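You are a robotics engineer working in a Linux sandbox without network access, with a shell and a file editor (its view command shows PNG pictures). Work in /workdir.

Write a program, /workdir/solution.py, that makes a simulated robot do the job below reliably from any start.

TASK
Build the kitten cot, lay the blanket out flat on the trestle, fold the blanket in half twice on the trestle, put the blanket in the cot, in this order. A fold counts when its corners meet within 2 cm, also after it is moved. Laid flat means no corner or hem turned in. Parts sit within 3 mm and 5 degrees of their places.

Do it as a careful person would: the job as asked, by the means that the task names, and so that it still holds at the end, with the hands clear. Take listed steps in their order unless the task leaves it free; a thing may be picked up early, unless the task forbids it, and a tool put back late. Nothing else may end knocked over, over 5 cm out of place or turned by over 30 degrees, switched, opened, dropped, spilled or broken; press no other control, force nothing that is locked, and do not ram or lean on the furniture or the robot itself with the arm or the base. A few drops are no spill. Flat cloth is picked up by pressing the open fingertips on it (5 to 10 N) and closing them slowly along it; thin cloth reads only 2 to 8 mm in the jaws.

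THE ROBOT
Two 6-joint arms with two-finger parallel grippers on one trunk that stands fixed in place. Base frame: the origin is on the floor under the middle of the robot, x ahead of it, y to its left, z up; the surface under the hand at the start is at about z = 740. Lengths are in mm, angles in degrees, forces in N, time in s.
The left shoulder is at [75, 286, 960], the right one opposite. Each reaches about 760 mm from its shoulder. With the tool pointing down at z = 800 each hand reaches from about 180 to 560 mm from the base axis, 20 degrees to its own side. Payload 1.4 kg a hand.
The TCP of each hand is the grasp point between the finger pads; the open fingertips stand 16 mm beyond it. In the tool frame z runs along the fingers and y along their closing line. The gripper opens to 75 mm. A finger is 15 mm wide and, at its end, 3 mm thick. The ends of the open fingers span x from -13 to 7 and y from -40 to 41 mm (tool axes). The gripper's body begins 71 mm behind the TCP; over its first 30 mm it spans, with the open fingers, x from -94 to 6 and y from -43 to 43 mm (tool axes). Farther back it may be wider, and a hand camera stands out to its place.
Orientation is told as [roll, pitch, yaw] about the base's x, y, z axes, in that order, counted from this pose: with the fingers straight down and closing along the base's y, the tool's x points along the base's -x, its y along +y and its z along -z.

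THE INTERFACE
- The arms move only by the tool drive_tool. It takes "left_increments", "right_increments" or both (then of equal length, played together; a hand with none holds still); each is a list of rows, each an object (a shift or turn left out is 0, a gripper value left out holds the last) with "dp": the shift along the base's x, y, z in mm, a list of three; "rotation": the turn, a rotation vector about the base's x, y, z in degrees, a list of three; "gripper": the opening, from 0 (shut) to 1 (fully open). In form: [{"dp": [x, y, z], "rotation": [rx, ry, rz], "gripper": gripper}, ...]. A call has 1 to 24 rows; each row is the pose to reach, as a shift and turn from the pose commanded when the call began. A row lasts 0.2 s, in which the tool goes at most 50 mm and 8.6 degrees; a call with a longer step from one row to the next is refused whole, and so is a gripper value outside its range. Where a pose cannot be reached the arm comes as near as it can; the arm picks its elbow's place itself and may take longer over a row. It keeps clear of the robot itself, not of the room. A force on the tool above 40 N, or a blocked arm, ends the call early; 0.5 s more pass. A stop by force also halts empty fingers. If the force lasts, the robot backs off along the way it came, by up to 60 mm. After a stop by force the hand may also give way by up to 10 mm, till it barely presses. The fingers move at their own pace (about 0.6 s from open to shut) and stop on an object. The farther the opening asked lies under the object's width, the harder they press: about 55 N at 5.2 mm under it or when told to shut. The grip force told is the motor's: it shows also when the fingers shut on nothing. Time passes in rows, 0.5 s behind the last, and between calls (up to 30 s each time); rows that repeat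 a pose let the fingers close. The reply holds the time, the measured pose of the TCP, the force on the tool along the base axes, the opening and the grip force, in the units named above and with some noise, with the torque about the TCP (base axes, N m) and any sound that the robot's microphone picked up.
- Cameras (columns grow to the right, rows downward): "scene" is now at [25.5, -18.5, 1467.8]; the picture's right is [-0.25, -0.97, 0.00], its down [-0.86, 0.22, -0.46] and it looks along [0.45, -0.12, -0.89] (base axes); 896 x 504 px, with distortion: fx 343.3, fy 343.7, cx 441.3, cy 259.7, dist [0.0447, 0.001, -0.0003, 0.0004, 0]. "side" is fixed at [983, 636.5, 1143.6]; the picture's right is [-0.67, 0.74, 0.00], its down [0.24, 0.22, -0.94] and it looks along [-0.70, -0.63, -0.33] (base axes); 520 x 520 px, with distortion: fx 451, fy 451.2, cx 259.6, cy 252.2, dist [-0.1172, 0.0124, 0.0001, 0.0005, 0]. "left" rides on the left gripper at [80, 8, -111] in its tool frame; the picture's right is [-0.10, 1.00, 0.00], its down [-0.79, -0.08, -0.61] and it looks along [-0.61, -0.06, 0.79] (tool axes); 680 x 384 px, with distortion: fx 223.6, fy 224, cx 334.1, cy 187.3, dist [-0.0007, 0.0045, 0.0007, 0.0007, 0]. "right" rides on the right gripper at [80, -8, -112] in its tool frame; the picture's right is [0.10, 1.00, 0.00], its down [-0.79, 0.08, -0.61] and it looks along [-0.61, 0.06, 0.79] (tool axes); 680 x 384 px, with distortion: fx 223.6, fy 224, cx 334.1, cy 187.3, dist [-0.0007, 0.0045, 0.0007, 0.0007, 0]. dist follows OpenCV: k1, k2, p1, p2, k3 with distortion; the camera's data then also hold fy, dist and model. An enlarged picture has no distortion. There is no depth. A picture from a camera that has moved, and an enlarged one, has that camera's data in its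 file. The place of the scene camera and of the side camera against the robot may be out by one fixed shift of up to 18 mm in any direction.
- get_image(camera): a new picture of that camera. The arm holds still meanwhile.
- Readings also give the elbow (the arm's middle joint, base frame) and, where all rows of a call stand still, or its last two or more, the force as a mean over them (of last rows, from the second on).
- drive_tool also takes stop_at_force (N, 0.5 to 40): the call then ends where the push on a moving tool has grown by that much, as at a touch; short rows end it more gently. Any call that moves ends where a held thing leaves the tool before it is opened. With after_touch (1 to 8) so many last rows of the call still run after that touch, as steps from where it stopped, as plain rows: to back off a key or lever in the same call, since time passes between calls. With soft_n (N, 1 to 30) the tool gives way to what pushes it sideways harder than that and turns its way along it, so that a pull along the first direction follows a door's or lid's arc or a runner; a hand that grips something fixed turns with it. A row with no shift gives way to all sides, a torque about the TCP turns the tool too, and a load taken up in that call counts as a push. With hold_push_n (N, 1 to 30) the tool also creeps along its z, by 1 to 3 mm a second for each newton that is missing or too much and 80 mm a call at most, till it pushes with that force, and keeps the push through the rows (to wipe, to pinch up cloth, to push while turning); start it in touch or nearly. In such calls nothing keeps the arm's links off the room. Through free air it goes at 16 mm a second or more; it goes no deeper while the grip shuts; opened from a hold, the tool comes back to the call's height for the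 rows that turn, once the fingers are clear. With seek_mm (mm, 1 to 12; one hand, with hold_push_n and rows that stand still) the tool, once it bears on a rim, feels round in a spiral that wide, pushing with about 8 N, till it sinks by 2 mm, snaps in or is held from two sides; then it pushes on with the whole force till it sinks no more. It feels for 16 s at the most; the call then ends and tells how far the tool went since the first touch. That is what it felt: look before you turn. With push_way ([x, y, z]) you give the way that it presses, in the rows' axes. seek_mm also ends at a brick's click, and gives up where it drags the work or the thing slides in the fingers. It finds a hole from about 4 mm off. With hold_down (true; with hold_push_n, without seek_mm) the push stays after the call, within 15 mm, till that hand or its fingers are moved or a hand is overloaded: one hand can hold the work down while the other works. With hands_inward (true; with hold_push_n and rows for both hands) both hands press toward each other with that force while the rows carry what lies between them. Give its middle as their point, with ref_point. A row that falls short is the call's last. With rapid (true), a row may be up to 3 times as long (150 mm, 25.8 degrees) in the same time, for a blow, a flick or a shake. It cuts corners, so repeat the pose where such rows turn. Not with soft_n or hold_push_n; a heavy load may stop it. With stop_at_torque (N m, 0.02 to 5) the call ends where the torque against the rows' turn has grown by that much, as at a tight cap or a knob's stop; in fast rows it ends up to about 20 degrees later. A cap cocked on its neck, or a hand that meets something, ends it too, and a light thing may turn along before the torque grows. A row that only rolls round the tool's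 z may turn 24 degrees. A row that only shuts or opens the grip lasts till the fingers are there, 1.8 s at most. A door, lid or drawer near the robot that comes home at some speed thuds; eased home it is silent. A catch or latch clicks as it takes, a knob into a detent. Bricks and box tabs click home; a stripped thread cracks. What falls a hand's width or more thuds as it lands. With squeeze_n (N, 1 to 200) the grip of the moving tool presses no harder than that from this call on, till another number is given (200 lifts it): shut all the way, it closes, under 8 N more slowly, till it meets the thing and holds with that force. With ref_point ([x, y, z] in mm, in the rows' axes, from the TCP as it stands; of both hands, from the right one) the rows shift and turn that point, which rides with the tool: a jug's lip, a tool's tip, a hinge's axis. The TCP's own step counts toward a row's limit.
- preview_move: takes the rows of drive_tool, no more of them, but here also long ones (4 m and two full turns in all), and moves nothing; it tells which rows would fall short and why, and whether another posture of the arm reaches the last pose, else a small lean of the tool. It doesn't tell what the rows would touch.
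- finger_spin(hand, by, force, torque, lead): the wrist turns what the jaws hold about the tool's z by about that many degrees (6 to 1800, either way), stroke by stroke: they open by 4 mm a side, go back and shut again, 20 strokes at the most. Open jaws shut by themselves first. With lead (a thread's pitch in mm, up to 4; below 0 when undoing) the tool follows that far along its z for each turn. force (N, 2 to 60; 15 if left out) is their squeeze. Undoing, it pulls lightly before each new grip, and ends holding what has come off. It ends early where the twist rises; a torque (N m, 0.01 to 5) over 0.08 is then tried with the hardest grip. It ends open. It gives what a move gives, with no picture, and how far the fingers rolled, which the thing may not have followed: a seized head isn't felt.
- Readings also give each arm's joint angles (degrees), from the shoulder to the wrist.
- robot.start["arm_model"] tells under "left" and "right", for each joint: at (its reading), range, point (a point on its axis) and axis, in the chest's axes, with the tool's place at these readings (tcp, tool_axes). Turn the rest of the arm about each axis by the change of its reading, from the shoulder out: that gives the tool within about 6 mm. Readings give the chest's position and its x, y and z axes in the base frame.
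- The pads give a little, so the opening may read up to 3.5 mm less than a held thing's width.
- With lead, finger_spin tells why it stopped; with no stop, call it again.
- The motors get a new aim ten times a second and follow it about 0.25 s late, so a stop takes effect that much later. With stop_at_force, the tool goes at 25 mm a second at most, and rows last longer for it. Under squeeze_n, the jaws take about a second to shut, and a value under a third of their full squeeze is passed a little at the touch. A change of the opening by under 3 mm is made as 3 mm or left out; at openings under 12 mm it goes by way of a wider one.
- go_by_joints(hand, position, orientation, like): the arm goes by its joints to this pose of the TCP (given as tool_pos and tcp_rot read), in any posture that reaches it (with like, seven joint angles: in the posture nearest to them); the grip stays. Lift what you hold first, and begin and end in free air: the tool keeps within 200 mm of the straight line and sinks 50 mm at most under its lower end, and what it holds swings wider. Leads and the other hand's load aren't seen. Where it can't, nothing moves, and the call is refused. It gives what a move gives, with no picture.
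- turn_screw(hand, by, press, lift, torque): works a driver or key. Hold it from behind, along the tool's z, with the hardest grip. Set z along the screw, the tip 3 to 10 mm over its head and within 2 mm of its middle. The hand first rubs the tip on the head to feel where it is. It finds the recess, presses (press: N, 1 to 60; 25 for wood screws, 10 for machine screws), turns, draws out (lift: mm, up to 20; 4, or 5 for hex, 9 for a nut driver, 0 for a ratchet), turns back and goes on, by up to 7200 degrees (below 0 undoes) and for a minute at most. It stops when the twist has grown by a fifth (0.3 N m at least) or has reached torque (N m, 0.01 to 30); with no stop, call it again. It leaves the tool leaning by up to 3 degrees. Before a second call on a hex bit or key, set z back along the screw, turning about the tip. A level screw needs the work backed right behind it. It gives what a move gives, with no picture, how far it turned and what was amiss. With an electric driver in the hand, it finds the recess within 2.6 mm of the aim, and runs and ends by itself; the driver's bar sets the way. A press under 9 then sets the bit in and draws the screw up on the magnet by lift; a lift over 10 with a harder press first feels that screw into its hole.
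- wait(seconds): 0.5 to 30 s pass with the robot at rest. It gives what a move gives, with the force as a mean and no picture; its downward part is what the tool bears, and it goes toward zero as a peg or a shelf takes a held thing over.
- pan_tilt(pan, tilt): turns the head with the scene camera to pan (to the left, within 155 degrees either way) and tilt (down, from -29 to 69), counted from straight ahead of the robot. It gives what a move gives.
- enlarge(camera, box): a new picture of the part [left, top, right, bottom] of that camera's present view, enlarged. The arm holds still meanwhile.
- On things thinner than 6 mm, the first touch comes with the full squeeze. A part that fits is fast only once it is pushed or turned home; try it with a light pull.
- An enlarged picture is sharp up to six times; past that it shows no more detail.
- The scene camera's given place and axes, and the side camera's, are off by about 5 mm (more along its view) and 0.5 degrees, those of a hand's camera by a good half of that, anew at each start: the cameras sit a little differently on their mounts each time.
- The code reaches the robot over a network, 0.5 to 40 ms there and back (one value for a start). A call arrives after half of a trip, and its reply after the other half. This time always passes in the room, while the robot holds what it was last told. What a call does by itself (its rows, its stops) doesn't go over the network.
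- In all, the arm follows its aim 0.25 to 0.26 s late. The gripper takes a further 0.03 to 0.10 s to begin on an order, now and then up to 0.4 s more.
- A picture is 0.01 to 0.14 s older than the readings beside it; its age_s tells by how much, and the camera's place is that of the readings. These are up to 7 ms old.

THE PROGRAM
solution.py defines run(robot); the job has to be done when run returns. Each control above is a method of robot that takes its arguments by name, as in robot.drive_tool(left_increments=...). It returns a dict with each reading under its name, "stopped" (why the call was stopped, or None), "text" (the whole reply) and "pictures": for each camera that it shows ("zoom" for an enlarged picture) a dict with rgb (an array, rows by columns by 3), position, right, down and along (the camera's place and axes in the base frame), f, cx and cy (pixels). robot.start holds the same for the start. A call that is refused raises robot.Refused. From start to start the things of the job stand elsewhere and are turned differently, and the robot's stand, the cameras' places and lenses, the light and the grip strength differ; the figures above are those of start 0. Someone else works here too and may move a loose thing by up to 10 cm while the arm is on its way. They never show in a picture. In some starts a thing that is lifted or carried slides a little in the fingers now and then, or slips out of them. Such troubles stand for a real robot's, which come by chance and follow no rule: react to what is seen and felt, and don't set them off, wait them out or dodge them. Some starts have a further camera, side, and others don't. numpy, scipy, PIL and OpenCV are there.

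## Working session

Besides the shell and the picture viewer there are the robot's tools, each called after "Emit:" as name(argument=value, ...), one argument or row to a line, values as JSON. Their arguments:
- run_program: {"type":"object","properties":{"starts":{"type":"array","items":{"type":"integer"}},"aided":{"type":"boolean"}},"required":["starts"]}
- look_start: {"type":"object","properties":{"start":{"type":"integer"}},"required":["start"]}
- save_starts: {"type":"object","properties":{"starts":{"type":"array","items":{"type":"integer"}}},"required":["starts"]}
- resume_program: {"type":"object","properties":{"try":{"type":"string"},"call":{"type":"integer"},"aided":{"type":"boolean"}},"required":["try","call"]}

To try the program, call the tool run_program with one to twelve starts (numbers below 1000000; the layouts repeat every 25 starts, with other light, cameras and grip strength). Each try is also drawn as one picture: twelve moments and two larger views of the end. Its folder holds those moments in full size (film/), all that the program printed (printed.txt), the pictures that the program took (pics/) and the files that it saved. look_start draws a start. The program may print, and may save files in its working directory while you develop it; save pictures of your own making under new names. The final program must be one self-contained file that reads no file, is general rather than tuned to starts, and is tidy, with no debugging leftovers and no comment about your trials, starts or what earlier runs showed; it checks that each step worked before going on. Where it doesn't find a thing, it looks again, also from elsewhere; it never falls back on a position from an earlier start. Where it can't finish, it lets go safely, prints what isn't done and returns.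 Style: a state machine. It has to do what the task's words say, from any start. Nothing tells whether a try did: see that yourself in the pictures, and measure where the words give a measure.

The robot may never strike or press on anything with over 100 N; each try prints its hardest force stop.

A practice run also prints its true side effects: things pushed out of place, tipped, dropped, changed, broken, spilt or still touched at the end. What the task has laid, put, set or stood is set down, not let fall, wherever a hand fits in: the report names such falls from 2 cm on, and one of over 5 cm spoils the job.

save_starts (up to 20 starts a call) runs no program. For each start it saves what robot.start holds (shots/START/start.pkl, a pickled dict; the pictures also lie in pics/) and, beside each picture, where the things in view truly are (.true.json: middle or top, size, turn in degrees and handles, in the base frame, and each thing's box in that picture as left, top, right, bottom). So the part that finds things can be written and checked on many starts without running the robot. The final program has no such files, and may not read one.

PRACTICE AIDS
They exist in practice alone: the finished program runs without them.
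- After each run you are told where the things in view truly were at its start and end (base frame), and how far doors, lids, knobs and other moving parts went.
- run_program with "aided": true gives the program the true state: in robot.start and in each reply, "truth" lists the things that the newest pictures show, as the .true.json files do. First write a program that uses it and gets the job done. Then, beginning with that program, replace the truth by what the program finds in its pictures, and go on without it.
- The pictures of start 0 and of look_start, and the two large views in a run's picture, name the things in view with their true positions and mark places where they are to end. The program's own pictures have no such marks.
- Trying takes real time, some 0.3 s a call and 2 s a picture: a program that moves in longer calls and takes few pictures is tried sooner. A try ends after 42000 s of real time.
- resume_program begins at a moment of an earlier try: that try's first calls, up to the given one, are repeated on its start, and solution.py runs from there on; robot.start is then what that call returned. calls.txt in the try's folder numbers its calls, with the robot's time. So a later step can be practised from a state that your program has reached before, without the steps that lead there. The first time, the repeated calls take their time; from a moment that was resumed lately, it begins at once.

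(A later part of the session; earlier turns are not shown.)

```bash
cd /workdir && cat src/j_job.py && cat dev/lib.py
```

```text
# ---------------------------------------------------------------- the job

class State(enum.Enum):
    """The steps of the job in their order, each with the number of times that it may be begun."""

    SURVEY = "find the things", 3
    FETCH_BOARD = "take the boards from the rack", 10
    PASS_BOARD = "pass the boards from hand to hand", 16
    INSERT_BOARD = "slide the boards into the cot's posts", 10
    CHECK_BOARD = "check that the boards are seated", 10
    MAKE_ROOM = "make room for the blanket", 14
    SPREAD = "lay the blanket out flat", 40
    FOLD_ONCE = "fold the blanket in half", 24
    FOLD_TWICE = "fold the blanket in half again", 20
    DRAW_COT_NEAR = "draw the cot up to the blanket", 16
    TUCK_IN = "put the blanket in the cot", 10
    CHECK_BED = "check that the blanket lies folded in the cot", 14
    TIDY_UP = "slide the cot and the rack back", 4
    INSPECT = "check how the blanket lies", 150
    WITHDRAW = "take the hands clear", 3
    DONE = "", 0

    def __init__(self, task, attempts):
        self.task, self.attempts = task, attempts


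FOLDED = 205, 265
# How a step needs the blanket to lie: its size, and how far the sides and the corners may be from that.
NEEDS = {State.FOLD_ONCE: ((392, 515), 14, 13), State.FOLD_TWICE: ((200, 525), 30, 30),
         State.DRAW_COT_NEAR: (FOLDED, 40, 35), State.TUCK_IN: (FOLDED, 40, 35)}


class Job:
    """The state machine: each state has a method that does its step, checks it and names the next state."""

    def __init__(self, robot):
        self.rig = Rig(robot)
        self.scene = Scene(self.rig)
        self.builder, self.cloth = Builder(self.rig, self.scene), Cloth(self.rig, self.scene)
        self.spreader, self.folder = Spreader(self.cloth), Folder(self.cloth)
        self.begun, self.setbacks = dict.fromkeys(State, 0), dict.fromkeys(State, 0)
        self.homes = self.outline = self.due = None
        self.roomy = self.folded = False

    def run(self, state=State.SURVEY):
        while self.begun[state] < state.attempts:
            self.begun[state] += 1
            trace("STATE", state.name, job=(self, state))
            try:
                following = getattr(self, state.name.lower())()
                self.setbacks[state], state = 0, following
            except Exception as trouble:
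                print("Could not %s: %s." % (state.task, trouble))
                trace("", why(trouble), quiet=True)
                self.setbacks[state] += 1
                state = self.recover(state)
        if state is not State.DONE:
            self.give_up(state)

    def recover(self, state):
        """Gets the hands into a safe state after a setback, and names the state to go on from."""
        if state in (State.FETCH_BOARD, State.PASS_BOARD, State.INSERT_BOARD):
            self.builder.back_off()
            return State.PASS_BOARD if self.builder.holder else State.CHECK_BOARD if self.builder.placed else State.FETCH_BOARD
        if state in (State.MAKE_ROOM, State.DRAW_COT_NEAR, State.TIDY_UP):
            self.builder.back_off()
        if state in (State.SPREAD, State.FOLD_ONCE, State.FOLD_TWICE, State.TUCK_IN):
            self.cloth.put_down()
            return State.INSPECT
        return state

    def give_up(self, state):
            if self.builder.holder:
                self.builder.put_back(self.board())
            self.scene.rest(which=2)
        steps = list(State)
        print("Not done: %s." % "; ".join(step.task for step in steps[steps.index(state):-1]))

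    def board(self):
        return next(name for name in BOARDS if name not in self.scene.seated)

    def survey(self):
        self.scene.survey()
        self.homes = {name: getattr(self.scene, name) for name in ("cot", "rack", "leaflet")}
        return State.FETCH_BOARD

    def fetch_board(self):
        scene, name = self.scene, self.board()
        if self.setbacks[State.FETCH_BOARD]:
            scene.rest(which=2)
            scene.find_cot()
            self.rig.look()
            scene.seek_rack([other for other in BOARDS if other not in scene.seated])
        self.builder.bring_within_reach(name)
        self.builder.fetch(name)
        return State.PASS_BOARD

    def pass_board(self):
        if self.builder.can_insert(self.board()):
            return State.INSERT_BOARD
        self.builder.pass_on(self.board())
        return State.PASS_BOARD

    def insert_board(self):
        self.builder.insert(self.board())
        return State.CHECK_BOARD

    def check_board(self):
        self.builder.check_seat(self.board())
        return State.FETCH_BOARD if len(self.scene.seated) < len(BOARDS) else State.MAKE_ROOM

    def make_room(self):
        """Slides the rack, the leaflet and the cot aside as far as the flat blanket needs it."""
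        scene, cloth = self.scene, self.cloth
        aside = shift(-100 * scene.table[:3, 1]) @ self.homes["cot"]
        scene.find_cot()
        if scene.heap and scene.room(scene.heap[0][:3, 3], rack=None, leaflet=None) < 0:
            scene.heap = None
        cloth.choose_spot(cot=aside, rack=None, leaflet=nudge(self.homes["leaflet"], scene.table)[1])
        spot = Boxes([(cloth.spot, np.r_[HEM - 500 * EZ, HEM + 500 * EZ])])

        def crowded(cot):
            return max(min(45, spot.distance(apply(aside, COT_RIM)).min()) - spot.distance(apply(cot, COT_RIM)).min(), 0)

        if spot.distance(apply(scene.rack, RACK)).min() < 70 and self.setbacks[State.MAKE_ROOM] < 2:
            scene.find_empty_rack()
            places = np.concatenate([frame(turn(EZ, yaw) @ scene.rack[:3, :3], scene.places(15, 40)) for yaw in range(-30, 31, 15)])
            points = apply(places, RACK)
            costs = (np.maximum(120 - spot.distance(points).min(1), 0) + astray(places, scene.rack, RACK) / 4
                     + 1e3 * ~(scene.on_table(points, 10) & (scene.room(points, rack=None) > 40) & (points[..., 0] > 230)).all(1))
            self.builder.slide_rack(places[np.argsort(costs)[:200]])
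        if spot.distance(apply(scene.leaflet, FOOT_LINE)).min() < 40 and astray(scene.leaflet, self.homes["leaflet"], FOOT_LINE) < 10:
            self.builder.nudge_leaflet()
        for allowed in (8, 12, 20):
            if crowded(scene.cot) > allowed and self.setbacks[State.MAKE_ROOM] < 3:
                self.builder.drag_cot(lambda cot: crowded(cot) / 5 + astray(cot, self.homes["cot"]) / 60, 4000, 160)
        cloth.choose_spot()
        self.roomy, self.due = True, State.FOLD_ONCE
        return State.INSPECT

    def inspect(self):
        """Goes on to the step that is due if the blanket lies as that step needs it, or else lays it out anew."""
        self.outline, state = self.cloth.look(), self.due
        if state in NEEDS and self.setbacks[state] < 2:
            size, *allowed = NEEDS[state]
            if np.less(misfit(self.outline, self.cloth.way(), size), allowed).all():
                return state
        self.setbacks.update(dict.fromkeys(NEEDS, 0))
        return State.SPREAD if self.roomy else State.MAKE_ROOM

    def shape(self):
        return self.outline, rectangle(self.outline, self.cloth.way())

    def spread(self):
        afresh, self.folded, self.due = self.folded or self.setbacks[State.SPREAD] % 3 == 2, False, State.FOLD_ONCE
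        self.spreader.spread(self.outline, afresh)
        return State.INSPECT

    def fold_once(self):
        self.folder.fold_once(*self.shape())
        self.folded, self.due = True, State.FOLD_TWICE
        return State.INSPECT

    def fold_twice(self):
        self.folder.fold_twice(*self.shape())
        self.due = State.DRAW_COT_NEAR
        return State.INSPECT

    def draw_cot_near(self):
        """Slides the cot to where both hands reach into it."""
        scene, transfer, self.roomy = self.scene, Transfer(*self.shape()), False
        scene.find_cot()
        places = np.concatenate([frame(turn(EZ, yaw) @ self.homes["cot"][:3, :3], scene.places(10, 150)) for yaw in range(-14, 8, 7)])
        places = places[np.abs(norm(places[:, :3, 3] - self.outline.points.mean(0)) - 330) < 60]
        places = places[self.builder.free_for_cot(places, 30)]
        self.builder.steer_cot(min(places, key=lambda cot: transfer.strain(cot) + astray(cot, scene.cot) / 100), 22)
        self.due = State.TUCK_IN
        return State.INSPECT

    def tuck_in(self):
        self.due = None
        self.builder.spared = self.folder.tuck_in(*self.shape())
        return State.CHECK_BED

    def check_bed(self):
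        """Checks that the blanket lies within the rails and is about as large as it was on the trestle."""
        outline = self.cloth.look(apply(self.scene.cot, COT_RIM))
        self.scene.find_cot()
        rim = apply(inverse(self.scene.cot), outline.picture.raised(outline.points, TABLE_Z + COT_FLOOR + 20))
        trace("bed", rim.min(0), rim.max(0), enclosed(rim) / np.prod(FOLDED))
        if (np.abs(rim[:, :2]) < (150, 175)).all() and 0.75 < enclosed(rim) / np.prod(FOLDED) < 1.1:
            return State.TIDY_UP
        return State.INSPECT

    def tidy_up(self):
        scene, homes = self.scene, self.homes
        scene.heap = None
        scene.find_cot()
        self.builder.steer_cot(homes["cot"], 25)
        for allowed in (20, 30):
            if astray(scene.rack, homes["rack"], RACK) > allowed:
                scene.find_empty_rack()
                self.builder.slide_rack([homes["rack"]])
        return State.WITHDRAW

    def withdraw(self):
        self.scene.rest(which=2)
        return State.DONE


def run(robot):
    Job(robot).run()
import glob,json,os,sys,pickle,time
for _f in sorted(glob.glob('/workdir/src/*.py')):
    exec(compile(open(_f).read(),_f,'exec'))
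from PIL import Image
np.set_printoptions(precision=1,suppress=True,linewidth=170)
def load(path):
    d=json.load(open(path[:-4]+'.json')); d['rgb']=np.array(Image.open(path).convert('RGB'))
    p=Picture(d); p.path=path; return p
def save(path,img): Image.fromarray(np.asarray(img).astype(np.uint8)).save(path)
def mosaic(imgs,cols,path='/tmp/m.png',w=None):
    imgs=[np.dstack([i]*3) if i.ndim==2 else i for i in imgs]
    if w: imgs=[cv2.resize(i,(w,int(i.shape[0]*w/i.shape[1])),interpolation=cv2.INTER_AREA) for i in imgs]
    h=max(i.shape[0] for i in imgs);w=max(i.shape[1] for i in imgs);rows=-(-len(imgs)//cols)
    m=np.zeros((h*rows,w*cols,3),np.uint8)
    for k,i in enumerate(imgs): m[h*(k//cols):h*(k//cols)+i.shape[0],w*(k%cols):w*(k%cols)+i.shape[1]]=i
    save(path,m)
def label(img,t,at=(4,14)):
    cv2.putText(img,str(t),at,0,0.5,(0,0,0),3);cv2.putText(img,str(t),at,0,0.5,(255,255,0),1);return img
def truth(s):
    d={}
    for s2 in (s%25,s%25+25):
        for f in glob.glob(f'/workdir/shots/{s2}/pics/*.true.json'):
            for o in json.load(open(f))['things']: d[o['name']]=o
    return d
import re
def start_no(): return int(re.search(r'start(\d+)',os.getcwd()).group(1))
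def log(*a):
    with open('log.txt','a') as f: f.write(' '.join(map(str,a))+'\n')
class Spy:
    """dev wrapper: logs every call and keeps truth"""
    def __init__(s,robot):
        s._r=robot; s.start=robot.start; s.Refused=robot.Refused; s.T={o['name']:o for o in robot.start.get('truth',[])}; s.n=0; s.t0=time.time()
        s.f=open('calls.pkl','wb'); SPY[0]=s; s.t=0; pickle.dump(robot.start,open('start.pkl','wb')); open('src.txt','w').write(''.join(open(f).read() for f in sorted(glob.glob('/workdir/src/*.py'))))
    def __getattr__(s,name):
        def call(**k):
            r=getattr(s._r,name)(**k); s.n+=1; s.t=r.get('t',s.t)
            s.T.update({o['name']:o for o in r.get('truth',[])})
            pickle.dump((s.n,name,k,{a:b for a,b in r.items() if a!='pictures'},time.time()-s.t0),s.f); s.f.flush()
            extra=[l for l in r['text'].split('\n') if not re.match(r'(t:|left_|right_|chest|head pan|taken|\S+ joints allow|[\d.]+ times|stops so far)',l)]
            if extra or r['stopped']: log('   #',s.n,name,r.get('t'),extra)
            return r
        return call
def box(c,size,yaw=0):
    return np.array([np.array(c)+turn(EZ,yaw)@(np.array(s)*size/2) for s in itertools.product((-1,1),repeat=3)])
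def calls(d):
    out=[];f=open(d+'/calls.pkl','rb')
    try:
        while True: out.append(pickle.load(f))
    except Exception: return out
def pic(d):
    p=Picture.__new__(Picture); p.__dict__=dict(d); p.rgb=p.rgb.astype(np.float32); return p
def draw(p,parts,pose,img=None,col=(255,255,0),covers=()):
    img=u8(p) if img is None else img
    for u in outline(p,parts,pose,covers)[1]: cv2.circle(img,tuple((u*16).astype(int)),12,col,-1,cv2.LINE_AA,4)
    return img

def u8(p): return np.clip(p.rgb,0,255).astype(np.uint8)
SPY=[None]; _k=[0]
def fmt(x):
    if isinstance(x,(float,np.floating)): return f'{x:.2f}'
    return str(x)
def trace(*a,show=None,img=None,outline=None,hands=(),board=None,pose=None,keep=None,quiet=False,grips=None,stage=None,job=None,peek=None,tuck=None,flap=None,marked=None,keep_at=None,state=None):
    s=SPY[0]
    if quiet: return
    if s is None: print(*map(fmt,a)); return
    tag=''
    if keep is not None and KEEP[0]:
        pk=lambda p: {**p.__dict__,'rgb':u8(p)}
        pickle.dump(([pk(p) for p in keep[0]],*keep[1:],dict(s.T)),open(f'k{s.n:03d}.pkl','wb'))
    if board and s.T:
        if pose is None: s.get_image(camera='scene')
        if board in s.T:
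            o=s.T[board]; c=s.T['kitten cot'] if 'kitten cot' in s.T else s.T['cot']; C=frame(turn(EZ,c['yaw']),at_height(c.get('centre',c.get('top')),740)); mid=(0,0,o['size'][2]/2)
            t=apply(inverse(C),o['centre'])
            if pose is None: a+=('TRUE',t-apply(SEATS[board],mid),wrap(o['yaw']-c['yaw']),o['tilt'])
            else: a+=('ERR',apply(pose,mid)-t,wrap(heading(pose[:3,0])-o['yaw']+c['yaw']))
    if outline is not None:
        img=show_outline(outline,s.T); pickle.dump((s.n,outline.points,s.T.get('blanket')),open(f'o{s.n:03d}.pkl','wb'))
    if stage:
        c,f=stage; p=c.rig.close_up(np.array([e+turn(EZ,f.way)@v for e in f.ends.values() for v in block((50,-f.length/2-50),(-40,40),[0])]),0); C=np.array(s.T['blanket']['own_corners'],float)-c.off; A=turn(EZ,f.way); tips={h:tip(c.rig.pose(h)) for h in HANDS}
        pickle.dump(({**p.__dict__,'rgb':u8(p)},C,f,tips,{h:c.rig.joints(h) for h in HANDS}),open(f's{s.n:03d}.pkl','wb')); i=lambda v:np.round(v).astype(int).tolist()
        for h in HANDS:
            near=C[np.abs((C-f.ends[h])@A[:,1])<90]; near=near[np.argsort(near[:,2])]
            a+=(h[0],'tip',i((tips[h]-f.ends[h])@A),'off',i((tips[h]-tip(c.rig.goal[h]))@A),'z',c.rig.goal[h][:3,2]@A,'C',i((near-f.ends[h])@A))
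        img=cv2.resize(u8(p),(p.size[0]*400//p.size[1],400),interpolation=cv2.INTER_AREA)
    if job:
        j,st=job; c=j.cloth; tag={'FOLD_ONCE':'FLAT','FOLD_TWICE':'1','DRAW_COT_NEAR':'2','CHECK_BED':'COT','WITHDRAW':'COT'}.get(st.name)
        if tag and not j.setbacks[st]:
            try: fold_state(c,c.look(apply(j.scene.cot,COT_RIM)) if tag=='COT' else j.outline,tag)
< truncated lines 306-323 >
...s(pts)]; im=cv2.resize(im,(im.shape[1]*400//im.shape[0],400),interpolation=cv2.INTER_AREA); img=im if img is None else np.concatenate([img,im],1)
    if grips:
        rig,nips=grips; ims=[cv2.resize(np.asarray(s.enlarge(camera=h,box=[250,130,430,270])['pictures']['zoom']['rgb']).astype(np.uint8),(360,280)) for h in nips]; img=np.concatenate(ims,1)
        if 'blanket' in s.T:
            C=np.array(s.T['blanket']['own_corners'])
            for h,n in nips.items():
                d=C-tip(rig.pose(h)); d=d[np.argsort(norm(d))]; d=d[norm(d)<max(norm(d[0])+1,70)]; a+=('CORNER',(d@turn(EZ,n.closing+180*(n.back<0))).astype(int).tolist())
    if hands and VERBOSE[0]:
        ims=[np.asarray(s.get_image(camera=h)['pictures'][h]['rgb']).astype(np.uint8) for h in hands if h in s.start['pictures']]
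        ims=[cv2.resize(i[120:384,190:490],(575,506),interpolation=cv2.INTER_CUBIC) if i.shape[0]==384 else cv2.resize(i,(506,506)) if i.shape[0]==520 else cv2.resize(i[:,150:750],(600,506)) for i in ims]
        img=np.concatenate(ims,1)
    if (outline is not None or hands) and 'blanket' in s.T: a=a+('TRUE',np.array(s.T['blanket']['own_corners']).astype(int).tolist(),s.T['blanket'].get('lies_open'))
    if state:
        c=state[0]; c.rig.close_up(apply(c.scene.cot,COT_RIM),0); C=np.array(s.T['blanket']['own_corners'],float)[c.ids][[1,0,3,2]]; v=c.scene.cot[:3,1]*np.sign(c.scene.cot[0,1]); A=np.array([np.cross(v,EZ),v,EZ]).T
        log('FOLD'+state[1],*((C[1:]-at_height(C[0],740))@A).round().astype(int).tolist(),'max',int(max(norm((p-q)[:2]) for p in C for q in C)))
    if keep_at: checkpoint(keep_at[0].rig,*keep_at)
    if show is not None or img is not None:
        _k[0]+=1; tag=f'd{_k[0]:03d}_{a[0]}.jpg'.replace(' ','_'); Image.fromarray(draw(*show) if img is None else img).save(tag,quality=88)
    log(f'[{s.n} t={s.t} r={time.time()-s.t0:.0f}]',*map(fmt,a),tag)
def show_outline(o,T=None,marks=()):
    p=o.picture; im=u8(p)
    for u in p.pixels(o.points[::2]): cv2.circle(im,tuple((u*16).astype(int)),10,(255,255,0),-1,cv2.LINE_AA,4)
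    for t in o.tips():
        u=p.pixels(t.point); cv2.circle(im,tuple(u.astype(int)),5,(0,255,255),1); label(im,f'{t.score:.2f}',tuple(p.pixels(t.point-22*toward(t.inward)).astype(int)-(14,-4)))
    if T is not None and 'blanket' in T:
        for i,c in enumerate(T['blanket']['own_corners']):
            u=p.pixels(c).astype(int); cv2.drawMarker(im,tuple(u),(255,255,255),cv2.MARKER_CROSS,12,1); cv2.putText(im,str(i),tuple(u+(5,-5)),0,0.7,(255,255,255),2)
    for m in marks: cv2.drawMarker(im,tuple(p.pixels(m).astype(int)),(0,0,255),cv2.MARKER_TILTED_CROSS,10,2)
    return im

VERBOSE=[True]; KEEP=[False]
import traceback
def guard(f):
    def run(robot):
        globals()["print"]=log
        try: f(Spy(robot))
        except Exception as e:
            tb=traceback.extract_tb(e.__traceback__); log('EXC',repr(e)[:300],[(t.name,t.lineno) for t in tb[1:]])
    return run
class Ideal:
    """offline robot: goes exactly where told"""
    class Refused(Exception): pass
    def __init__(s,pan=-4):
        s.P={h:rest_pose(h,2) for h in HANDS}; s.G={h:75. for h in HANDS}; s.t=0; s.rows=[]
        a=turn(EZ,pan)@turn(EY,55)
        s.start=s.r(); s.start['pictures']={'scene':dict(rgb=np.zeros((504,896,3)),position=[27,-3,1468],right=-a[:,1],down=-a[:,2],along=a[:,0],f=343,cx=448,cy=252)}
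        for h in HANDS:
            R=s.P[h][:3,:3]; sd=SIDE[h]; s.start['pictures'][h]=dict(rgb=np.zeros((384,680,3)),position=apply(s.P[h],(80,8*sd,-111)),right=R@[-.1*sd,1,0],down=R@[-.79,-.08*sd,-.61],along=R@[-.61,-.06*sd,.79],f=224,cx=340,cy=192)
    def r(s):
        d={'stopped':None,'t':s.t,'text':''}
        for h in HANDS:
            d[h+'_tool_pos']=s.P[h][:3,3].copy(); d[h+'_tcp_rot']=Rotation.from_matrix(s.P[h][:3,:3]@DOWN).as_euler('xyz',True); d[h+'_finger_gap']=max(s.G[h],8); d[h+'_contact_force']=[0,0,0]
        return d
    def drive_tool(s,**k):
        for h in HANDS:
            if h+'_increments' in k:
                rows=k[h+'_increments']; P=s.P[h]; n=len(rows)
                for row in rows:
                    s.P[h]=frame(turn(row.get('rotation',[0,0,0]))@P[:3,:3],P[:3,3]+row['dp']); s.G[h]=row.get('gripper',s.G[h]/75)*75; s.rows.append((h,s.P[h]))
        s.t+=0.2*n+0.5
        return s.r()
def offline(s):
    L=pickle.load(open('/workdir/dev/layouts.pkl','rb'))[s]
    g=Rig(Ideal(heading(L['table'][:3,0])-4)); sc=Scene(g)
    sc.table,sc.table_size,sc.cot,sc.rack,sc.leaflet=L['table'],np.array([740.,1380]),L['cot'],L['rack'],L['leaflet']
    sc.boards={n:sc.rack@RACK_SLOT[n] for n in BOARDS}; sc.expect_blanket(truth(s)['blanket']['corners'])
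    return g,sc
def sub(f,a,b):
    f='/workdir/src/'+[x for x in os.listdir('/workdir/src') if x.startswith(f)][0]; s=open(f).read(); assert s.count(a)==1,(f,s.count(a),a); open(f,'w').write(s.replace(a,b))
def prepared(robot):
    """dev: survey, cached per start number"""
    g=Rig(robot); sc=Scene(g); f=f'/workdir/dev/cache/{start_no()}.pkl'
    if os.path.exists(f):
        d=pickle.load(open(f,'rb')); sc.__dict__.update(d['scene']); g.gains,g.correction=d['gains'],d['correction']
        for h in HANDS: g.calibration[h]=Calibration(h,d['cal'][h]); g.goal[h]=g.pose(h)
        g.reading=robot.pan_tilt(pan=d['pan'],tilt=55); sc.rest(which=2); g.look()
    else:
        sc.survey(); pan=[c[2]['pan'] for c in calls('.') if c[1]=='pan_tilt'][-1]
        pickle.dump(dict(scene={k:v for k,v in sc.__dict__.items() if k!='rig'},gains=g.gains,correction=g.correction,cal={h:g.calibration[h].values for h in HANDS},pan=pan),open(f,'wb'))
    return g,sc
def cut(f,a,b,new):
    f='/workdir/src/'+[x for x in os.listdir('/workdir/src') if x.startswith(f)][0]; s=open(f).read(); i=s.index(a); j=s.index(b,i) if b else len(s); open(f,'w').write(s[:i]+new+s[j:])

class Replay:
    """feeds a recorded try back to the program"""
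    class Refused(Exception): pass
    def __init__(s,d,start):
        s.C=calls(d); s.files=sorted(f for f in glob.glob(d+'/pics/*.png') if not os.path.basename(f).startswith('000')); s.n=0; s.T={}
        s.files.sort(key=lambda f:int(os.path.basename(f).split('_')[0]))
        f=d+'/start.pkl'
        s.start=pickle.load(open(f if os.path.exists(f) else f'/workdir/shots/{start}/start.pkl','rb'))
    def __getattr__(s,name):
        def call(**k):
            if s.n>=len(s.C): raise EOFError
            c=s.C[s.n]; s.n+=1; assert c[1]==name,(s.n,c[1],name)
            r=dict(c[3]); s.T.update({o['name']:o for o in r.get('truth',[])})
            if name in ('enlarge','get_image'):
                f=s.files.pop(0); d=json.load(open(f[:-4]+'.json')); d['rgb']=np.array(Image.open(f).convert('RGB'))
                r['pictures']={'zoom' if name=='enlarge' else k['camera']:d}
            return r
        return call
def checkpoint(g,*objs):
    r=g.robot; g.robot=None; rd=g.reading; g.reading={a:b for a,b in rd.items() if a!='pictures'}
    pickle.dump((g,)+objs,open(f'cp{r.n}.pkl','wb')); g.robot=r; log('checkpoint',r.n)
def restore(robot,path):
    o=pickle.load(open(path,'rb')); o[0].robot=robot; robot.start['pictures']={'scene':0,'left':0,'right':0,**pickle.load(open(os.path.dirname(path)+'/start.pkl','rb'))['pictures']}; return o

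def why(e): log('TROUBLE',str(e)[:150],[(t.name,t.lineno) for t in traceback.extract_tb(e.__traceback__)[1:]])

VARY={}; _rng=np.random.default_rng()
def vary():
    d={}
    for k,v in VARY.items(): x=v[_rng.integers(len(v))]; d.update(zip(k.split(','),x) if ',' in k else {k:x})
    for k,x in d.items(): (Q if k in Q else P)[k]=x
    log('FOLDV',d)
def film(c,hand='right'):
    t=tip(c.rig.pose(hand)); m=(t+at_height(SPY[0].T['blanket']['centre'] if t[2]>1100 and t[1]>-250 else c.scene.cot[:3,3],770))/2
    p=c.rig.close_up(m+block((-190,190),(-190,190),[0]),0); return cv2.resize(u8(p),(p.size[0]*270//p.size[1],270),interpolation=cv2.INTER_AREA)

HALT=[]; PEEK=[]; CAP=[1e9]
def side_view(at,w=170,h=80,size=(640,300)):
    s=SPY[0]; p=Picture(pickle.load(open(f'/workdir/shots/{start_no()}/start.pkl','rb'))['pictures']['side']); u=p.pixels(at); k=np.array([w,h])*p.focal[0]/norm(p.eye-at)
    return cv2.resize(np.asarray(s.enlarge(camera='side',box=[int(v) for v in np.clip(np.r_[u-k,u+k],0,520)])['pictures']['zoom']['rgb']).astype(np.uint8),size,interpolation=cv2.INTER_AREA)
def sheet(ims,cols=3):
    ims=ims+[ims[0]*0]*(-len(ims)%cols); trace('scoop',img=np.concatenate([np.concatenate(ims[i:i+cols],1) for i in range(0,len(ims),cols)],0))
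def pop():
    L=open('/workdir/dev/queue.txt').read().strip().split('\n'); open('/workdir/dev/queue.txt','w').write('\n'.join(L[1:])); log('BEGIN',time.ctime(),L[0]); return L[0]
def fold_state(c,o,tag):
    """offsets from the bottom corner: along the long side outward, across outward, height"""
    C=np.array(SPY[0].T['blanket']['own_corners'],float); way=c.way() if tag!='COT' else heading(c.scene.cot[:3,1]*np.sign(c.scene.cot[0,1])); R=rectangle(o,way); sides=norm(np.roll(R,-1,0)-R).astype(int)
    u=unit(R[1]+R[0]-R[2]-R[3]); A=np.array([u,np.cross(EZ,u),EZ]).T; rel=lambda i,j:((C[c.ids[i]]-at_height(C[c.ids[j]],740))@A).round().astype(int).tolist()
    if tag=='FLAT': c.ids=[int(np.argmin(norm(C-r))) for r in R]; D=(C[c.ids]-R)[:,:2]; c.off=np.r_[np.median(D,0),0]; log('FOLD0',sides,norm(D-np.median(D,0)).astype(int),C[c.ids,2].astype(int)-740,SPY[0].T['blanket']['lies_open']); return R
    if tag=='1': log('FOLD1',sides,'A',rel(3,2),'B',rel(0,1))
    else: log('FOLD'+tag,sides,rel(0,1),rel(3,1),rel(2,1),'max',int(max(norm((a-b)[:2]) for a in C for b in C)))
    ps=[c.rig.close_up(R[k]+block((-75,45),(-60,60),[10])+(0,15*s,0),0) for k,s in ((1,1),(2,-1))[:1+(tag=='1')]] if tag!='COT' else [c.rig.close_up(C.mean(0)+block((-60,60),(-60,60),[0]),0)]
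    pickle.dump((tag,[{**p.__dict__,'rgb':u8(p)} for p in [o.picture]+ps],R,C[c.ids]),open(f'z{SPY[0].n:03d}.pkl','wb')); trace('zoom',img=np.concatenate([cv2.resize(u8(p),(500,500),interpolation=cv2.INTER_AREA) for p in ps],1))
    return R
def whole(robot,first='FETCH_BOARD'):
    g,sc=prepared(robot); j=Job(robot); j.rig,j.scene,j.homes=g,sc,dict(cot=sc.cot,rack=sc.rack,leaflet=sc.leaflet); j.builder,j.cloth=Builder(g,sc),Cloth(g,sc); j.spreader,j.folder=Spreader(j.cloth),Folder(j.cloth)
    if first=='MAKE_ROOM': no_build()
    j.run(State[first]); return j
def again(robot,run,call):
    g,j,st=restore(robot,f'/workdir/runs/{run}_start{start_no()}/cp{call}.pkl'); j.begun[st]-=1; return j,st
class _Old(pickle.Unpickler):
    def find_class(s,m,n): return (lambda v:next(x for x in State if x.task==v[0])) if n=='State' else super().find_class(m,n)
def again(robot,run,call):
    d=f'/workdir/runs/{run}_start{start_no()}'; g,j,st=_Old(open(f'{d}/cp{call}.pkl','rb')).load(); g.robot=robot; robot.t=g.reading['t']; robot.n=call; open('start.pkl','wb').write(open(d+'/start.pkl','rb').read())
    robot.start['pictures']={'scene':0,'left':0,'right':0,**pickle.load(open(d+'/start.pkl','rb'))['pictures']}
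    j.begun={**dict.fromkeys(State,0),**j.begun}; j.setbacks={**dict.fromkeys(State,0),**j.setbacks}; j.begun[st]-=1
    if not isinstance(j.setbacks,dict): j.setbacks=dict.fromkeys(State,0); j.due=st; j.spreader.shortfall=15.
    return j,st
def try_tuck(robot,run,call,see=True,whole=False,**k):
    j,st=again(robot,run,call); [(Q if a in Q and not a.startswith('P') else P).update({a.lstrip('P'):b}) for a,b in k.items()]; c=j.cloth
    if see: PEEK[:]=['right',[]]
    if not whole:
        def stop(*a,**k): raise SystemError('halt')
        c.carry=stop
    try: j.tuck_in(); j.scene.rest(which=2); fold_state(c,c.look(),'COT')
    finally:
        if see: sheet(PEEK[1],5)

def no_build():
    global RIBS,RIB_GRASPS
    RIBS,RIB_GRASPS=12.,RACK_SLOT['footboard']@shift(0,0,50)@frame(turn(EX,12))@plate_grasps([0],[0],range(-50,51,10))@shift(-TIP)
    def f(sc): sc.boards={n:sc.rack@RACK_SLOT[n] for n in BOARDS}
    Scene.find_empty_rack=f
def shots(d):
    """call number -> (picture file, last arm reading, truth)"""
    files=sorted((f for f in glob.glob(d+'/pics/*.png') if not os.path.basename(f).startswith('000')),key=lambda f:int(os.path.basename(f).split('_')[0])); out={}; rd=None; T={}
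    for c in calls(d):
        T={**T,**{o['name']:o for o in c[3].get('truth',[])}}
        if 'left_tool_pos' in c[3]: rd=c[3]
        if c[1] in('enlarge','get_image'): out[c[0]]=(files.pop(0),rd,T,c[2]['camera'])
    return out
def job_at(d,call):
    n=max(k for k in (int(re.search(r'cp(\d+)',f)[1]) for f in glob.glob(d+'/cp*.pkl')) if k<=call); return _Old(open(f'{d}/cp{n}.pkl','rb')).load()[1]
class Still:
    """hands out recorded pictures"""
    def __init__(s,S,zoom=None,scene=None): s.S,s.z,s.s=S,zoom,scene
    def _p(s,n):
        f=s.S[n][0]; d=json.load(open(f[:-4]+'.json')); d['rgb']=np.array(Image.open(f).convert('RGB')); return d
    def enlarge(s,**k): return {'pictures':{'zoom':s._p(s.z)}}
    def get_image(s,**k): return {'pictures':{'scene':s._p(s.s)}}

def setq(k): [(P if a in P else Q).update({a:b}) for a,b in k.items()]
def mid(robot,run,call):
    d=f'/workdir/runs/{run}_start{start_no()}'; g,*o=_Old(open(f'{d}/cp{call}.pkl','rb')).load(); g.robot=robot; robot.t=g.reading['t']; robot.n=call; open('start.pkl','wb').write(open(d+'/start.pkl','rb').read())
    robot.start['pictures']={'scene':0,'left':0,'right':0,**pickle.load(open(d+'/start.pkl','rb'))['pictures']}; return o
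def try_lay(robot,run,call,**k):
    f,tr=mid(robot,run,call); setq(k); f.lay_in(tr); c=f.cloth; fold_state(c,c.look(apply(f.scene.cot,COT_RIM)),'COT')
def try_all(robot,run,call,**k):
    j,st=again(robot,run,call); setq(k); c=j.cloth; j.tuck_in(); fold_state(c,c.look(apply(j.scene.cot,COT_RIM)),'COT')
def try_leave(robot,run,call,**k):
    f,fo=mid(robot,run,call); setq(k); f.leave(fo); c=f.cloth; fold_state(c,c.look(),str(fo.layers))
def stroke(f,tr,hand,pts,closing=0,opening=60,pace=.3,sway=0,nod=0):
    """pts: (run from the held edge, outward from the middle, up from the floor)"""
    c,rig=f.cloth,f.rig; bed=tr.bed(f.scene.cot); side=tr.sides[hand]; way=heading(bed[:3,0]); o=np.ravel(opening)
    pts=[(*pts[0][:2],90)]+list(pts)+[(*pts[-1][:2],90)]
    path=c.plan({hand:[Station(apply(bed,(a,side*b,u)),way+closing*side,nod*side,(1,.5,2),pinching(nod*side),max(o),1,give=0,sway=sway*side) for a,b,u in pts]})[0][hand]
    rig.travel({hand:path[0]},f.scene.boxes('blanket'),{hand:o[0]}); rig.move({hand:path[1]},bias={hand:rig.sag([hand])[hand]+rig.lean(hand,-Q.get("push",4)*EZ)},pace=.5); log('at',apply(inverse(bed),tip(rig.pose(hand))))
    rig.move({hand:path[2:-1]},{hand:o},pace=pace,rows=5); log('to',apply(inverse(bed),tip(rig.pose(hand)))); rig.move({hand:path[-1]},pace=.5)
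def try_pat(robot,run,call,strokes,**k):
    f,tr=mid(robot,run,call); setq(k); f.lay_in(tr); c=f.cloth
    for s in strokes: stroke(f,tr,*s); fold_state(c,c.look(apply(f.scene.cot,COT_RIM)),'COT')
```

```bash
cd /workdir && cat src/h_cloth.py
```

```text
# ---------------------------------------------------------------- handling the blanket

LONG, SHORT = 520.0, 380.0
DIAGONAL = np.hypot(LONG, SHORT)
HEM = np.r_[block((-SHORT / 2, SHORT / 2), np.linspace(-LONG / 2, LONG / 2, 19), [0]),
            block(np.linspace(-SHORT / 2, SHORT / 2, 14), (-LONG / 2, -LONG / 3, LONG / 3, LONG / 2), [0])]
P = dict(chord=58, total=50, step=8, floor=10, press=8, wipe=0, tension=12)


def trailing(length, laid, friction=0.3):
    """How far beyond a cloth's free end, and how high, it is held so that a part of it lies taut."""
    pull, hanging = friction * laid + 1e-3, length - laid
    return laid + pull * np.arcsinh(hanging / pull), np.hypot(hanging, pull) - pull


class Nip:
    """Where the fingers are to meet on the cloth, and from how far before and beyond that point along a heading.

    The finger beyond stands higher by a step, on the layers that the finger before is to scoop off the trestle.
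    """

    THINNEST = 0.8

    def __init__(self, point, closing, before, beyond=0.0, care=(1, 0.7, 4), step=0.0, level=TABLE_Z):
        self.point, self.closing, self.care, self.step = at_height(point, level), closing, care, step
        self.opening, self.back, self.up = before + beyond, (before - beyond) / 2, 2 + 0.8 * step * before / (before + beyond)

    def facing(self, way):
        """Counts the closing line from that end which is nearer to a heading, so that the cloth isn't twisted."""
        if abs(wrap(self.closing - way)) > 90:
            self.closing, self.back, self.step = self.closing + 180, -self.back, -self.step
        return self

    def nod(self, opening):
        return np.degrees(np.arcsin(self.step / max(opening, abs(self.step) + P["floor"])))

    def stations(self):
        """Above the cloth, open on it, and shut."""
        first, last = self.nod(self.opening), self.nod(0)
        return [Station(self.point + 85 * EZ, self.closing, first, (0.4, 0.2, 0.4), FREE, self.opening, 6, self.back, drop=60),
                Station(self.point + self.up * EZ, self.closing, first, self.care, pinching(first), self.opening, 4, self.back, 0),
                Station(self.point + self.up * EZ, self.closing, last, self.care, pinching(last), 20, 2, self.back / 2, 0)]

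    def shutting(self, start, end, share):
        """The hand's pose, between the open and the shut one, when the jaws have gone a share of their way."""
        first, now, last = (self.nod(opening * self.opening) for opening in (1, 1 - share, 0))
        pose, follow = (blend(start, end, (now - first) / (last - first)), (1.1, 1.1, 0.5)) if self.step else (start, 0.5)
        return shift(tip(start) + (self.point - tip(start)) * follow * share - tip(pose)) @ pose


class Squeeze(Nip):
    """The fingertips stand on the trestle on either side of a corner, and gather all its layers as they follow it inward."""

    THINNEST = 4.5

    def __init__(self, rim, inward, widest):
        along, across, _ = (rim @ turn(EZ, inward)).T
        depth = max(depth for depth in range(16, 37, 2) if depth == 16 or np.ptp(across[along < along.min() + depth]) < widest)
        chord = across[along < along.min() + depth]
        super().__init__(turn(EZ, inward) @ (along.min() + depth, chord.min() + np.ptp(chord) / 2, 0), inward + 90, 37.5, 37.5, (2, 0.5, 12))
        self.slide = (P["total"] - depth) * toward(inward)

    def shutting(self, start, end, share):
        return shift(share * self.slide) @ start


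def corner_nip(point, inward, depth=44, step=0):
    return Nip(point + depth * toward(inward), inward, depth + 14, step=step)


def approaches(nips, later):
    return {hand: nip.stations() + (later[hand] if later else []) for hand, nip in nips.items()}


class Cloth:
    """Pinches, carries and lays the blanket."""

    def __init__(self, rig, scene):
        self.rig, self.scene = rig, scene
        self.flips, self.spot, self.run_up = {}, None, 0.0

    def at(self, away, left, up=0.0):
        return apply(self.spot, (away, left, up))

    def local(self, points):
        return apply(inverse(self.spot), points)

    def way(self, degrees=0.0):
        return heading(self.spot[:3, 0]) + degrees

    def choose_spot(self, **moved):
        """Picks the place for the flat blanket: clear of the edges and of the things, in sight and near."""
        scene, eye = self.scene, self.rig.view.eye
        spots = scene.table @ np.concatenate([frame(turn(EZ, yaw), block(np.arange(-190, -60, 6), np.arange(-130, 260, 10), [0]))
                                              for yaw in range(-12, 13, 3)])
        points = apply(spots, HEM)
        edges = (scene.table_size / 2 + 5 - np.abs(apply(inverse(scene.table), points)[..., :2])).min(-1)
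        over_beam = eye + (points - eye) * (eye[2] - 899) / (eye[2] - TABLE_Z)
        room = np.minimum.reduce([edges, scene.room(points, **moved), BODY.distance(over_beam - 30 * EZ)]).min(1)
        scores = np.interp(room, (-200, 28, 38), (-200, 28, 31)) - 0.15 * norm(spots[:, :2, 3] - (250, -20))
        self.spot = spots[np.argmax(scores)]
        self.run_up = max(far for far in range(0, 61, 5)
                          if not far or scene.room(apply(self.spot, HEM[HEM[:, 0] > 150] + far * EX), **moved).min() > 3)
        trace("spot", self.spot[:3, 3], self.way(), room[np.argmax(scores)], self.run_up)

    def look(self, region=None):
        if region is None:
            region = apply(self.spot, HEM * (1.1, 1.1, 1))
        self.scene.expect_blanket(region)
        self.scene.step_aside([hand for hand in HANDS if hand not in self.flips], region)
        outline = self.scene.find_blanket()
        trace("blanket", outline.area / LONG / SHORT, outline=outline)
        return outline

    def plan(self, stations, flips=None):
        cost, paths, flips = plan_paths(self.rig, stations, self.scene.boxes("table", "blanket"), flips,
                                        any(hand not in stations for hand in self.flips))
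        if not np.isfinite(cost):
            raise Trouble("the blanket is out of reach")
        for hand in paths:
            if OTHER[hand] not in {**paths, **self.flips}:
                self.scene.make_way(hand, paths[hand])
        return paths, flips

    def effort(self, nips, later=None):
        return plan_paths(self.rig, approaches(nips, later), self.scene.boxes("table", "blanket"), None,
                          any(hand not in nips for hand in self.flips))[0]

    def take(self, nips, later):
        if not self.pinch(nips, later):
            raise Trouble("the fingers got no good hold of the blanket")

    def pinch(self, nips, later=None):
        """Presses the open fingertips on the cloth, closes them slowly and lifts; later are stations to go on to."""
        rig = self.rig
        paths, flips = self.plan(approaches(nips, later))
        downs = {hand: path[1] for hand, path in paths.items()}
        rig.travel({hand: path[0] for hand, path in paths.items()}, self.scene.boxes(),
                   {hand: nip.opening for hand, nip in nips.items()}, more=True)
        rig.move({hand: shift(22 * EZ) @ pose for hand, pose in downs.items()})
        rig.move(downs, bias=rig.sag(nips), more=True)
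        free = {hand: rig.bias[hand] for hand in nips}

        def pressing():
            return {hand: free[hand] + rig.lean(hand, -P["press"] * EZ) for hand in nips}

        rig.stay(nips, bias=pressing(), rows=2)
        trace("pressed", [(tip(rig.pose(h)) - tip(rig.goal[h]), rig.goal[h][:3, 2]) for h in nips], peek=(self, nips))
        with contextlib.suppress(Stopped):
            for shares in itertools.pairwise(np.linspace(0, 1, 5)):
                rig.move({hand: nip.shutting(*paths[hand][1:3], shares[1]) for hand, nip in nips.items()},
                         {hand: nip.opening * np.subtract(1, shares) for hand, nip in nips.items()},
                         bias=pressing(), rows=2, more=shares[1] < 1)
                trace("closing", peek=(self, nips), quiet=not PEEK)
        with contextlib.suppress(Stopped):
            if any(rig.opening[hand] for hand in nips):
                rig.stay(nips, dict.fromkeys(nips, 0))
        with contextlib.suppress(Stopped):
            rig.move({hand: shift(45 * EZ) @ rig.goal[hand] for hand in nips}, bias=free, pace=0.5)
        trace("pinched", [(h[0], rig.gap(h), (tip(rig.pose(h)) - nips[h].point).astype(int)) for h in nips], grips=(rig, nips))
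        self.flips.update({hand: flips[hand] for hand in nips if 0.8 < rig.gap(hand) < 35 and not rig.opening[hand]})
        return all(hand in self.flips and rig.gap(hand) > nip.THINNEST for hand, nip in nips.items())

    def carry(self, stations, **options):
        self.rig.move(self.plan(stations, self.flips)[0], **options)
        if not options.get("more") and any(self.rig.gap(hand) < 0.8 for hand in stations):
            raise Trouble("the blanket slipped out")

    def line(self, course, **options):
        """Stations for both hands from rows of (away, span, up)."""
        return {hand: [Station(self.at(away, SIDE[hand] * span / 2, up), self.way(), **options)
                       for away, span, up in course] for hand in HANDS}

    def span(self):
        return norm(tip(self.rig.pose("left")) - tip(self.rig.pose("right")))

    def stretch(self):
        """Lifts the blanket and parts the hands until it is taut between them; gives their distance."""
        rig = self.rig
        self.carry(self.line([(40, 300, 220), (60, max(self.span(), 350), 420)][int(self.span() > 300):]), pace=0.6)
        while True:
            across = tip(rig.goal["left"]) - tip(rig.goal["right"])
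            if norm(across) > min(self.span() + 22, DIAGONAL):
                trace("taut", norm(across), self.span())
                return self.span()
            rig.move({hand: shift(20 * SIDE[hand] * unit(across)) @ rig.goal[hand] for hand in HANDS})

    def lay(self, hem, span, hanging):
        """Lands the hanging cloth's end so far away, and draws the hands back and down to the near side of its place."""
        near = 14 - SHORT / 2
        course = [(0, hanging + 55), (4, hanging + 25)] + [trailing(hanging, share * hanging, 0.12) for share in (0.05, 0.2, 0.4, 0.6, 0.75)]
        course = [(hem - back, up) for back, up in course if hem - back > near]
        course += [(max(hem - hanging - 60, near), 10)] * int(hem - near > hanging - 30)
        paths = self.plan({hand: [Station(self.at(away, side * span / 2, up), self.way(-30 * side * (up < 100)), 15 * (up < 100),
                                          (0.3, 0.3, 0.3), opening=20, margin=12 if up > 100 else 4)
                                  for away, up in course] for hand, side in SIDE.items()}, self.flips)[0]
        self.rig.move({hand: path[0] for hand, path in paths.items()}, pace=0.3)
        self.rig.stay(paths, bias=self.rig.sag(paths, 0.7), rows=4, more=True)
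        self.rig.move({hand: path[1:] for hand, path in paths.items()}, pace=0.45)
        trace("laid", [tip(self.rig.pose(h)).astype(int) for h in HANDS], hem, [self.local(tip(p[0])).astype(int) for p in paths.values()])

    def lower(self, paths, yielding):
        """Follows both hands' paths in stages; yielding tells by what share each gives way to the taut hem between them."""
        rig, eased = self.rig, np.zeros(3)
        for part in (slice(0, 1), slice(1, 3), slice(3, None), slice(-1, None)):
            across = tip(rig.goal["left"]) - tip(rig.goal["right"])
            eased += max(norm(across) - self.span() - 5, 0) * unit(across)
            rig.move({hand: shift(-SIDE[hand] * yielding[hand] * eased) @ path[part] for hand, path in paths.items()}, pace=0.35)
        trace("eased", eased)
        rig.settle(HANDS, 4, 1)

    def let_go(self, strokes):
        """Opens hands and smooths the cloth out with them, each by a stroke."""
        rig, stations = self.rig, {}
        flips = {hand: self.flips[hand] for hand in strokes}
        for hand, stroke in strokes.items():
            closing, point = heading(rig.goal[hand][:3, 1]) + 180 * flips[hand], tip(rig.goal[hand])
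            stations[hand] = [Station(point + share * stroke + up * EZ, closing, care=(0.4, 0.15, 0.15), opening=30, margin=2)
                              for share, up in ((1, 0), (1, 45), (0.6, 110))]
        paths = self.plan(stations, flips)[0]
        with contextlib.suppress(Stopped):
            rig.move({hand: shift(unit(stroke)) @ rig.goal[hand] for hand, stroke in strokes.items()}, dict.fromkeys(strokes, 13), rows=2)
        rig.move({hand: shift(9 * unit(stroke)) @ rig.goal[hand] for hand, stroke in strokes.items()},
                 dict.fromkeys(strokes, (13, 30, 30)), rows=4, more=True)
        self.flips = {hand: flip for hand, flip in self.flips.items() if hand not in strokes}
        rig.move(paths, pace=0.5)

    def put_down(self):
        """Lowers what the hands still hold of the blanket onto the trestle, and takes them off it."""
        rig = self.rig
        self.flips = {hand: flip for hand, flip in self.flips.items() if 0.8 < rig.gap(hand) < 20}
        with contextlib.suppress(Trouble):
            if self.flips:
                height = max(tip(rig.goal[hand])[2] for hand in self.flips) - TABLE_Z
                if height > 70:
                    stations = self.line([(20, 260, max(height, 150)), (-90, 260, 60)])
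                    self.carry({hand: stations[hand] for hand in self.flips}, pace=0.5, more=True)
                rig.move({hand: shift(np.clip(17 - height, -28, 0) * EZ) @ rig.goal[hand] for hand in self.flips}, pace=0.3, more=True)
                self.let_go({hand: 15 * toward(heading(tip(rig.goal[hand]) - self.scene.heap[0][:3, 3])) for hand in self.flips})
        self.flips = {}
        for hand in HANDS:
            with contextlib.suppress(Trouble):
                rig.stay([hand], {hand: 40}, rows=3, more=True)
                rig.move({hand: shift(max(TABLE_Z + 90 - tip(rig.goal[hand])[2], 0) * EZ) @ rig.goal[hand]}, bias=unbiased([hand]))

    def nips(self, tips):
        return {hand: corner_nip(t.point, t.inward).facing(self.way()) for hand, t in tips.items()}

    def within_reach(self, choices):
        """The first of some choices of tips, by hand, that can be pinched; None if none can."""
        return next((tips for tips in choices if self.scene.room([t.point for t in tips.values()]).min() > 0
                     and self.effort(self.nips(tips)) < 25), None)

    def grab(self, tips, stirred=False):
        """Pinches up a tip of the outline with each hand named; where the cloth was stirred it looks for that tip anew."""
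        for attempt in range(3):
            if attempt or stirred:
                seen = self.look().tips()
                tips = {hand: min(seen, key=lambda t: norm(t.point - old.point) - 40 * t.score)
                        for hand, old in tips.items() if hand not in self.flips}
            if self.pinch(self.nips(tips), None if self.flips else self.line([(100, LONG, 400)])):
                return
        raise Trouble("the fingers got no hold of the blanket")


class Spreader:
    """Lays the blanket out flat."""

    def __init__(self, cloth):
        self.cloth, self.rig, self.scene = cloth, cloth.rig, cloth.scene
        self.rng = np.random.default_rng(0)

    def trail(self, hand, length):
        """Hangs the blanket from one hand and draws it aside, so that a corner that hangs so low lies in the open."""
        cloth, side = self.cloth, SIDE[hand]
        points = [at_height((tip(self.rig.goal[hand]) + cloth.at(-50, -150 * side)) / 2, TABLE_Z + 300)]
        points += [cloth.at(away, side * (aside * length - 145), up * length) for away, aside, up in
                   ((-80, 0, 0.83), (-80, 0, 1.06), (-70, 0.01, 1), (0, 0.41, 0.6), (30, 0.69, 0.59))]
        path = cloth.plan({hand: [Station(point, cloth.way(), care=(0.1, 0.15, 0.15)) for point in points]}, cloth.flips)[0][hand]
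        self.rig.move({hand: path[:3]}, pace=0.6)
        self.rig.move({hand: path[3:]}, pace=0.4)

    def take_top_layer(self, outline, way):
        """Pinches the blanket inside its outline, far out toward a heading, also in the cot; gives the hand that holds it."""
        cloth, scene, rim = self.cloth, self.scene, outline.points[:, :2].astype(np.float32)
        points = np.array([point for point in self.rng.uniform(outline.points.min(0), outline.points.max(0), (3000, 3))
                           if cv2.pointPolygonTest(rim, point[:2], True) > 28])
        points = points[np.argsort(-points @ toward(way))]
        on_table, in_cot = (outline.picture.raised(points, TABLE_Z + floor + 20) - 15 * EZ for floor in (0, COT_FLOOR))
        points = np.r_[on_table[scene.room(on_table) > 30], in_cot[scene.room(in_cot) < -45]]
        for point in points[(np.linspace(0, 0.95, 12) ** 3 * len(points)).astype(int)]:
            hand = min(HANDS, key=lambda hand: norm(point - ARM_BASE[hand]))
            nips = {hand: Nip(point, way, 22, 22, care=(0.2, 0.7, 4), level=point[2]).facing(cloth.way())}
            if cloth.effort(nips) < 15 and cloth.pinch(nips):
                return hand
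        raise Trouble("the fingers got no hold of the blanket")

    def take_by_the_tail(self, outline, inside):
        """Takes the blanket up with one hand, and its lowest corner with the other, which it names."""
        cloth = self.cloth
        tips = sorted(outline.tips(), key=lambda t: -norm(t.point - outline.points.mean(0)) - 200 * (t.score > 0.6)
                      - 3 * min(t.point[0] - 225, 0))
        first = not inside and cloth.within_reach({hand: t} for t in tips for hand in HANDS[::1 if cloth.local(t.point)[1] > 100 else -1])
        if first:
            cloth.grab(first)
        hand = min(first) if first else self.take_top_layer(outline, cloth.way(-45))
        for length in (630, 420):
            self.trail(hand, length)
            with contextlib.suppress(Unseen):
                tips = sorted(cloth.look().tips(), key=lambda t: -t.point @ toward(cloth.way(-100 * SIDE[hand])) - 80 * t.score)
                tail = cloth.within_reach({OTHER[hand]: t} for t in tips[:3])
                if tail:
                    cloth.grab(tail)
                    return OTHER[hand]
        raise Trouble("no corner of the blanket is within reach")

    def long_edges(self, tips, score=0.15):
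        """The pairs of tips, by hand, that look like the ends of a long edge, the best first."""
        pairs = [(a, b) for a, b in itertools.permutations(tips, 2) if min(a.score, b.score) >= score
                 and LONG - 70 < norm(a.point - b.point) < LONG + 25 and (a.point - b.point) @ self.cloth.spot[:3, 1] > 400]
        pairs.sort(key=lambda pair: max(LONG - 15 - norm(pair[0].point - pair[1].point), 0) / 20
                   - sum(t.score + self.cloth.local(t.point)[0] / 400 for t in pair))
        return [dict(zip(HANDS, pair)) for pair in pairs]

    def trade(self, outline, tips, surer, doubt):
        """Gives up a hold for the free corner from which a long hem runs to the other hand; names the surer hand.

        doubt tells how much it counts against a trade that it gives up the hold that is more surely on a corner.
        """
        cloth, holds = self.cloth, {hand: tip(self.rig.pose(hand)) for hand in HANDS}
        high = holds[surer][2] > TABLE_Z + 60

        def merit(hand, corner):
            hold = holds[OTHER[hand]]
            return (4 * max(outline.hem(corner.point, hold), high) + 1.5 * min(corner.score / 0.4, 1)
                    - np.interp(norm(corner.point - hold), (380, 450, 520, 600), (1, 0, 0, 1)) * (1.2 if high else 4.5) - doubt * (hand == surer))

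        choices = sorted(itertools.product(HANDS, tips), key=lambda choice: -merit(*choice))
        choice = cloth.within_reach({hand: corner} for hand, corner in choices[:4])
        if not choice:
            raise Trouble("no corner of the blanket is within reach")
        (hand, corner), = choice.items()
        trace("trade", hand, corner.point, corner.score, merit(hand, corner))
        cloth.let_go({hand: 15 * toward(cloth.way(135 * SIDE[hand]))})
        cloth.grab(choice, high)
        return hand if corner.score > 0.25 else OTHER[hand]

    def lay_out(self, surer):
        """Lays the blanket down from both hands until they hold a long edge and it lies taut before them."""
        cloth = self.cloth
        for _ in range(7):
            span = cloth.stretch()
            hanging = np.interp(span, (400, 440, 520, 620), (500, 352, 391, 320))
            beyond = cloth.run_up + 5 if 440 < span < 520 else min(450 - cloth.spot[0, 3], cloth.run_up, 50)
            cloth.lay(SHORT / 2 + beyond, min(span + P["tension"], LONG + 20), hanging)
            outline, near = cloth.look(), cloth.local(tip(self.rig.goal["left"]))[0]
            if span > 440 and outline.area > 0.6 * LONG * SHORT:
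                return cloth.let_go({hand: 15 * toward(cloth.way(135 * SIDE[hand])) for hand in HANDS})
            surer = self.trade(outline, [t for t in outline.tips() if cloth.local(t.point)[0] > near + 150], surer, 0.1 if span > 590 else 1.5)
        raise Trouble("no long edge of the blanket was found")

    def spread(self, outline, afresh):
        """One round of laying the blanket out; afresh, it trusts no tip of the outline to be a single corner."""
        edge = not afresh and self.cloth.within_reach(self.long_edges(outline.tips(), 0.15 * (outline.area < 0.72 * LONG * SHORT))[:5])
        if edge:
            self.cloth.grab(edge)
        self.lay_out("left" if edge else self.take_by_the_tail(outline, afresh))
```

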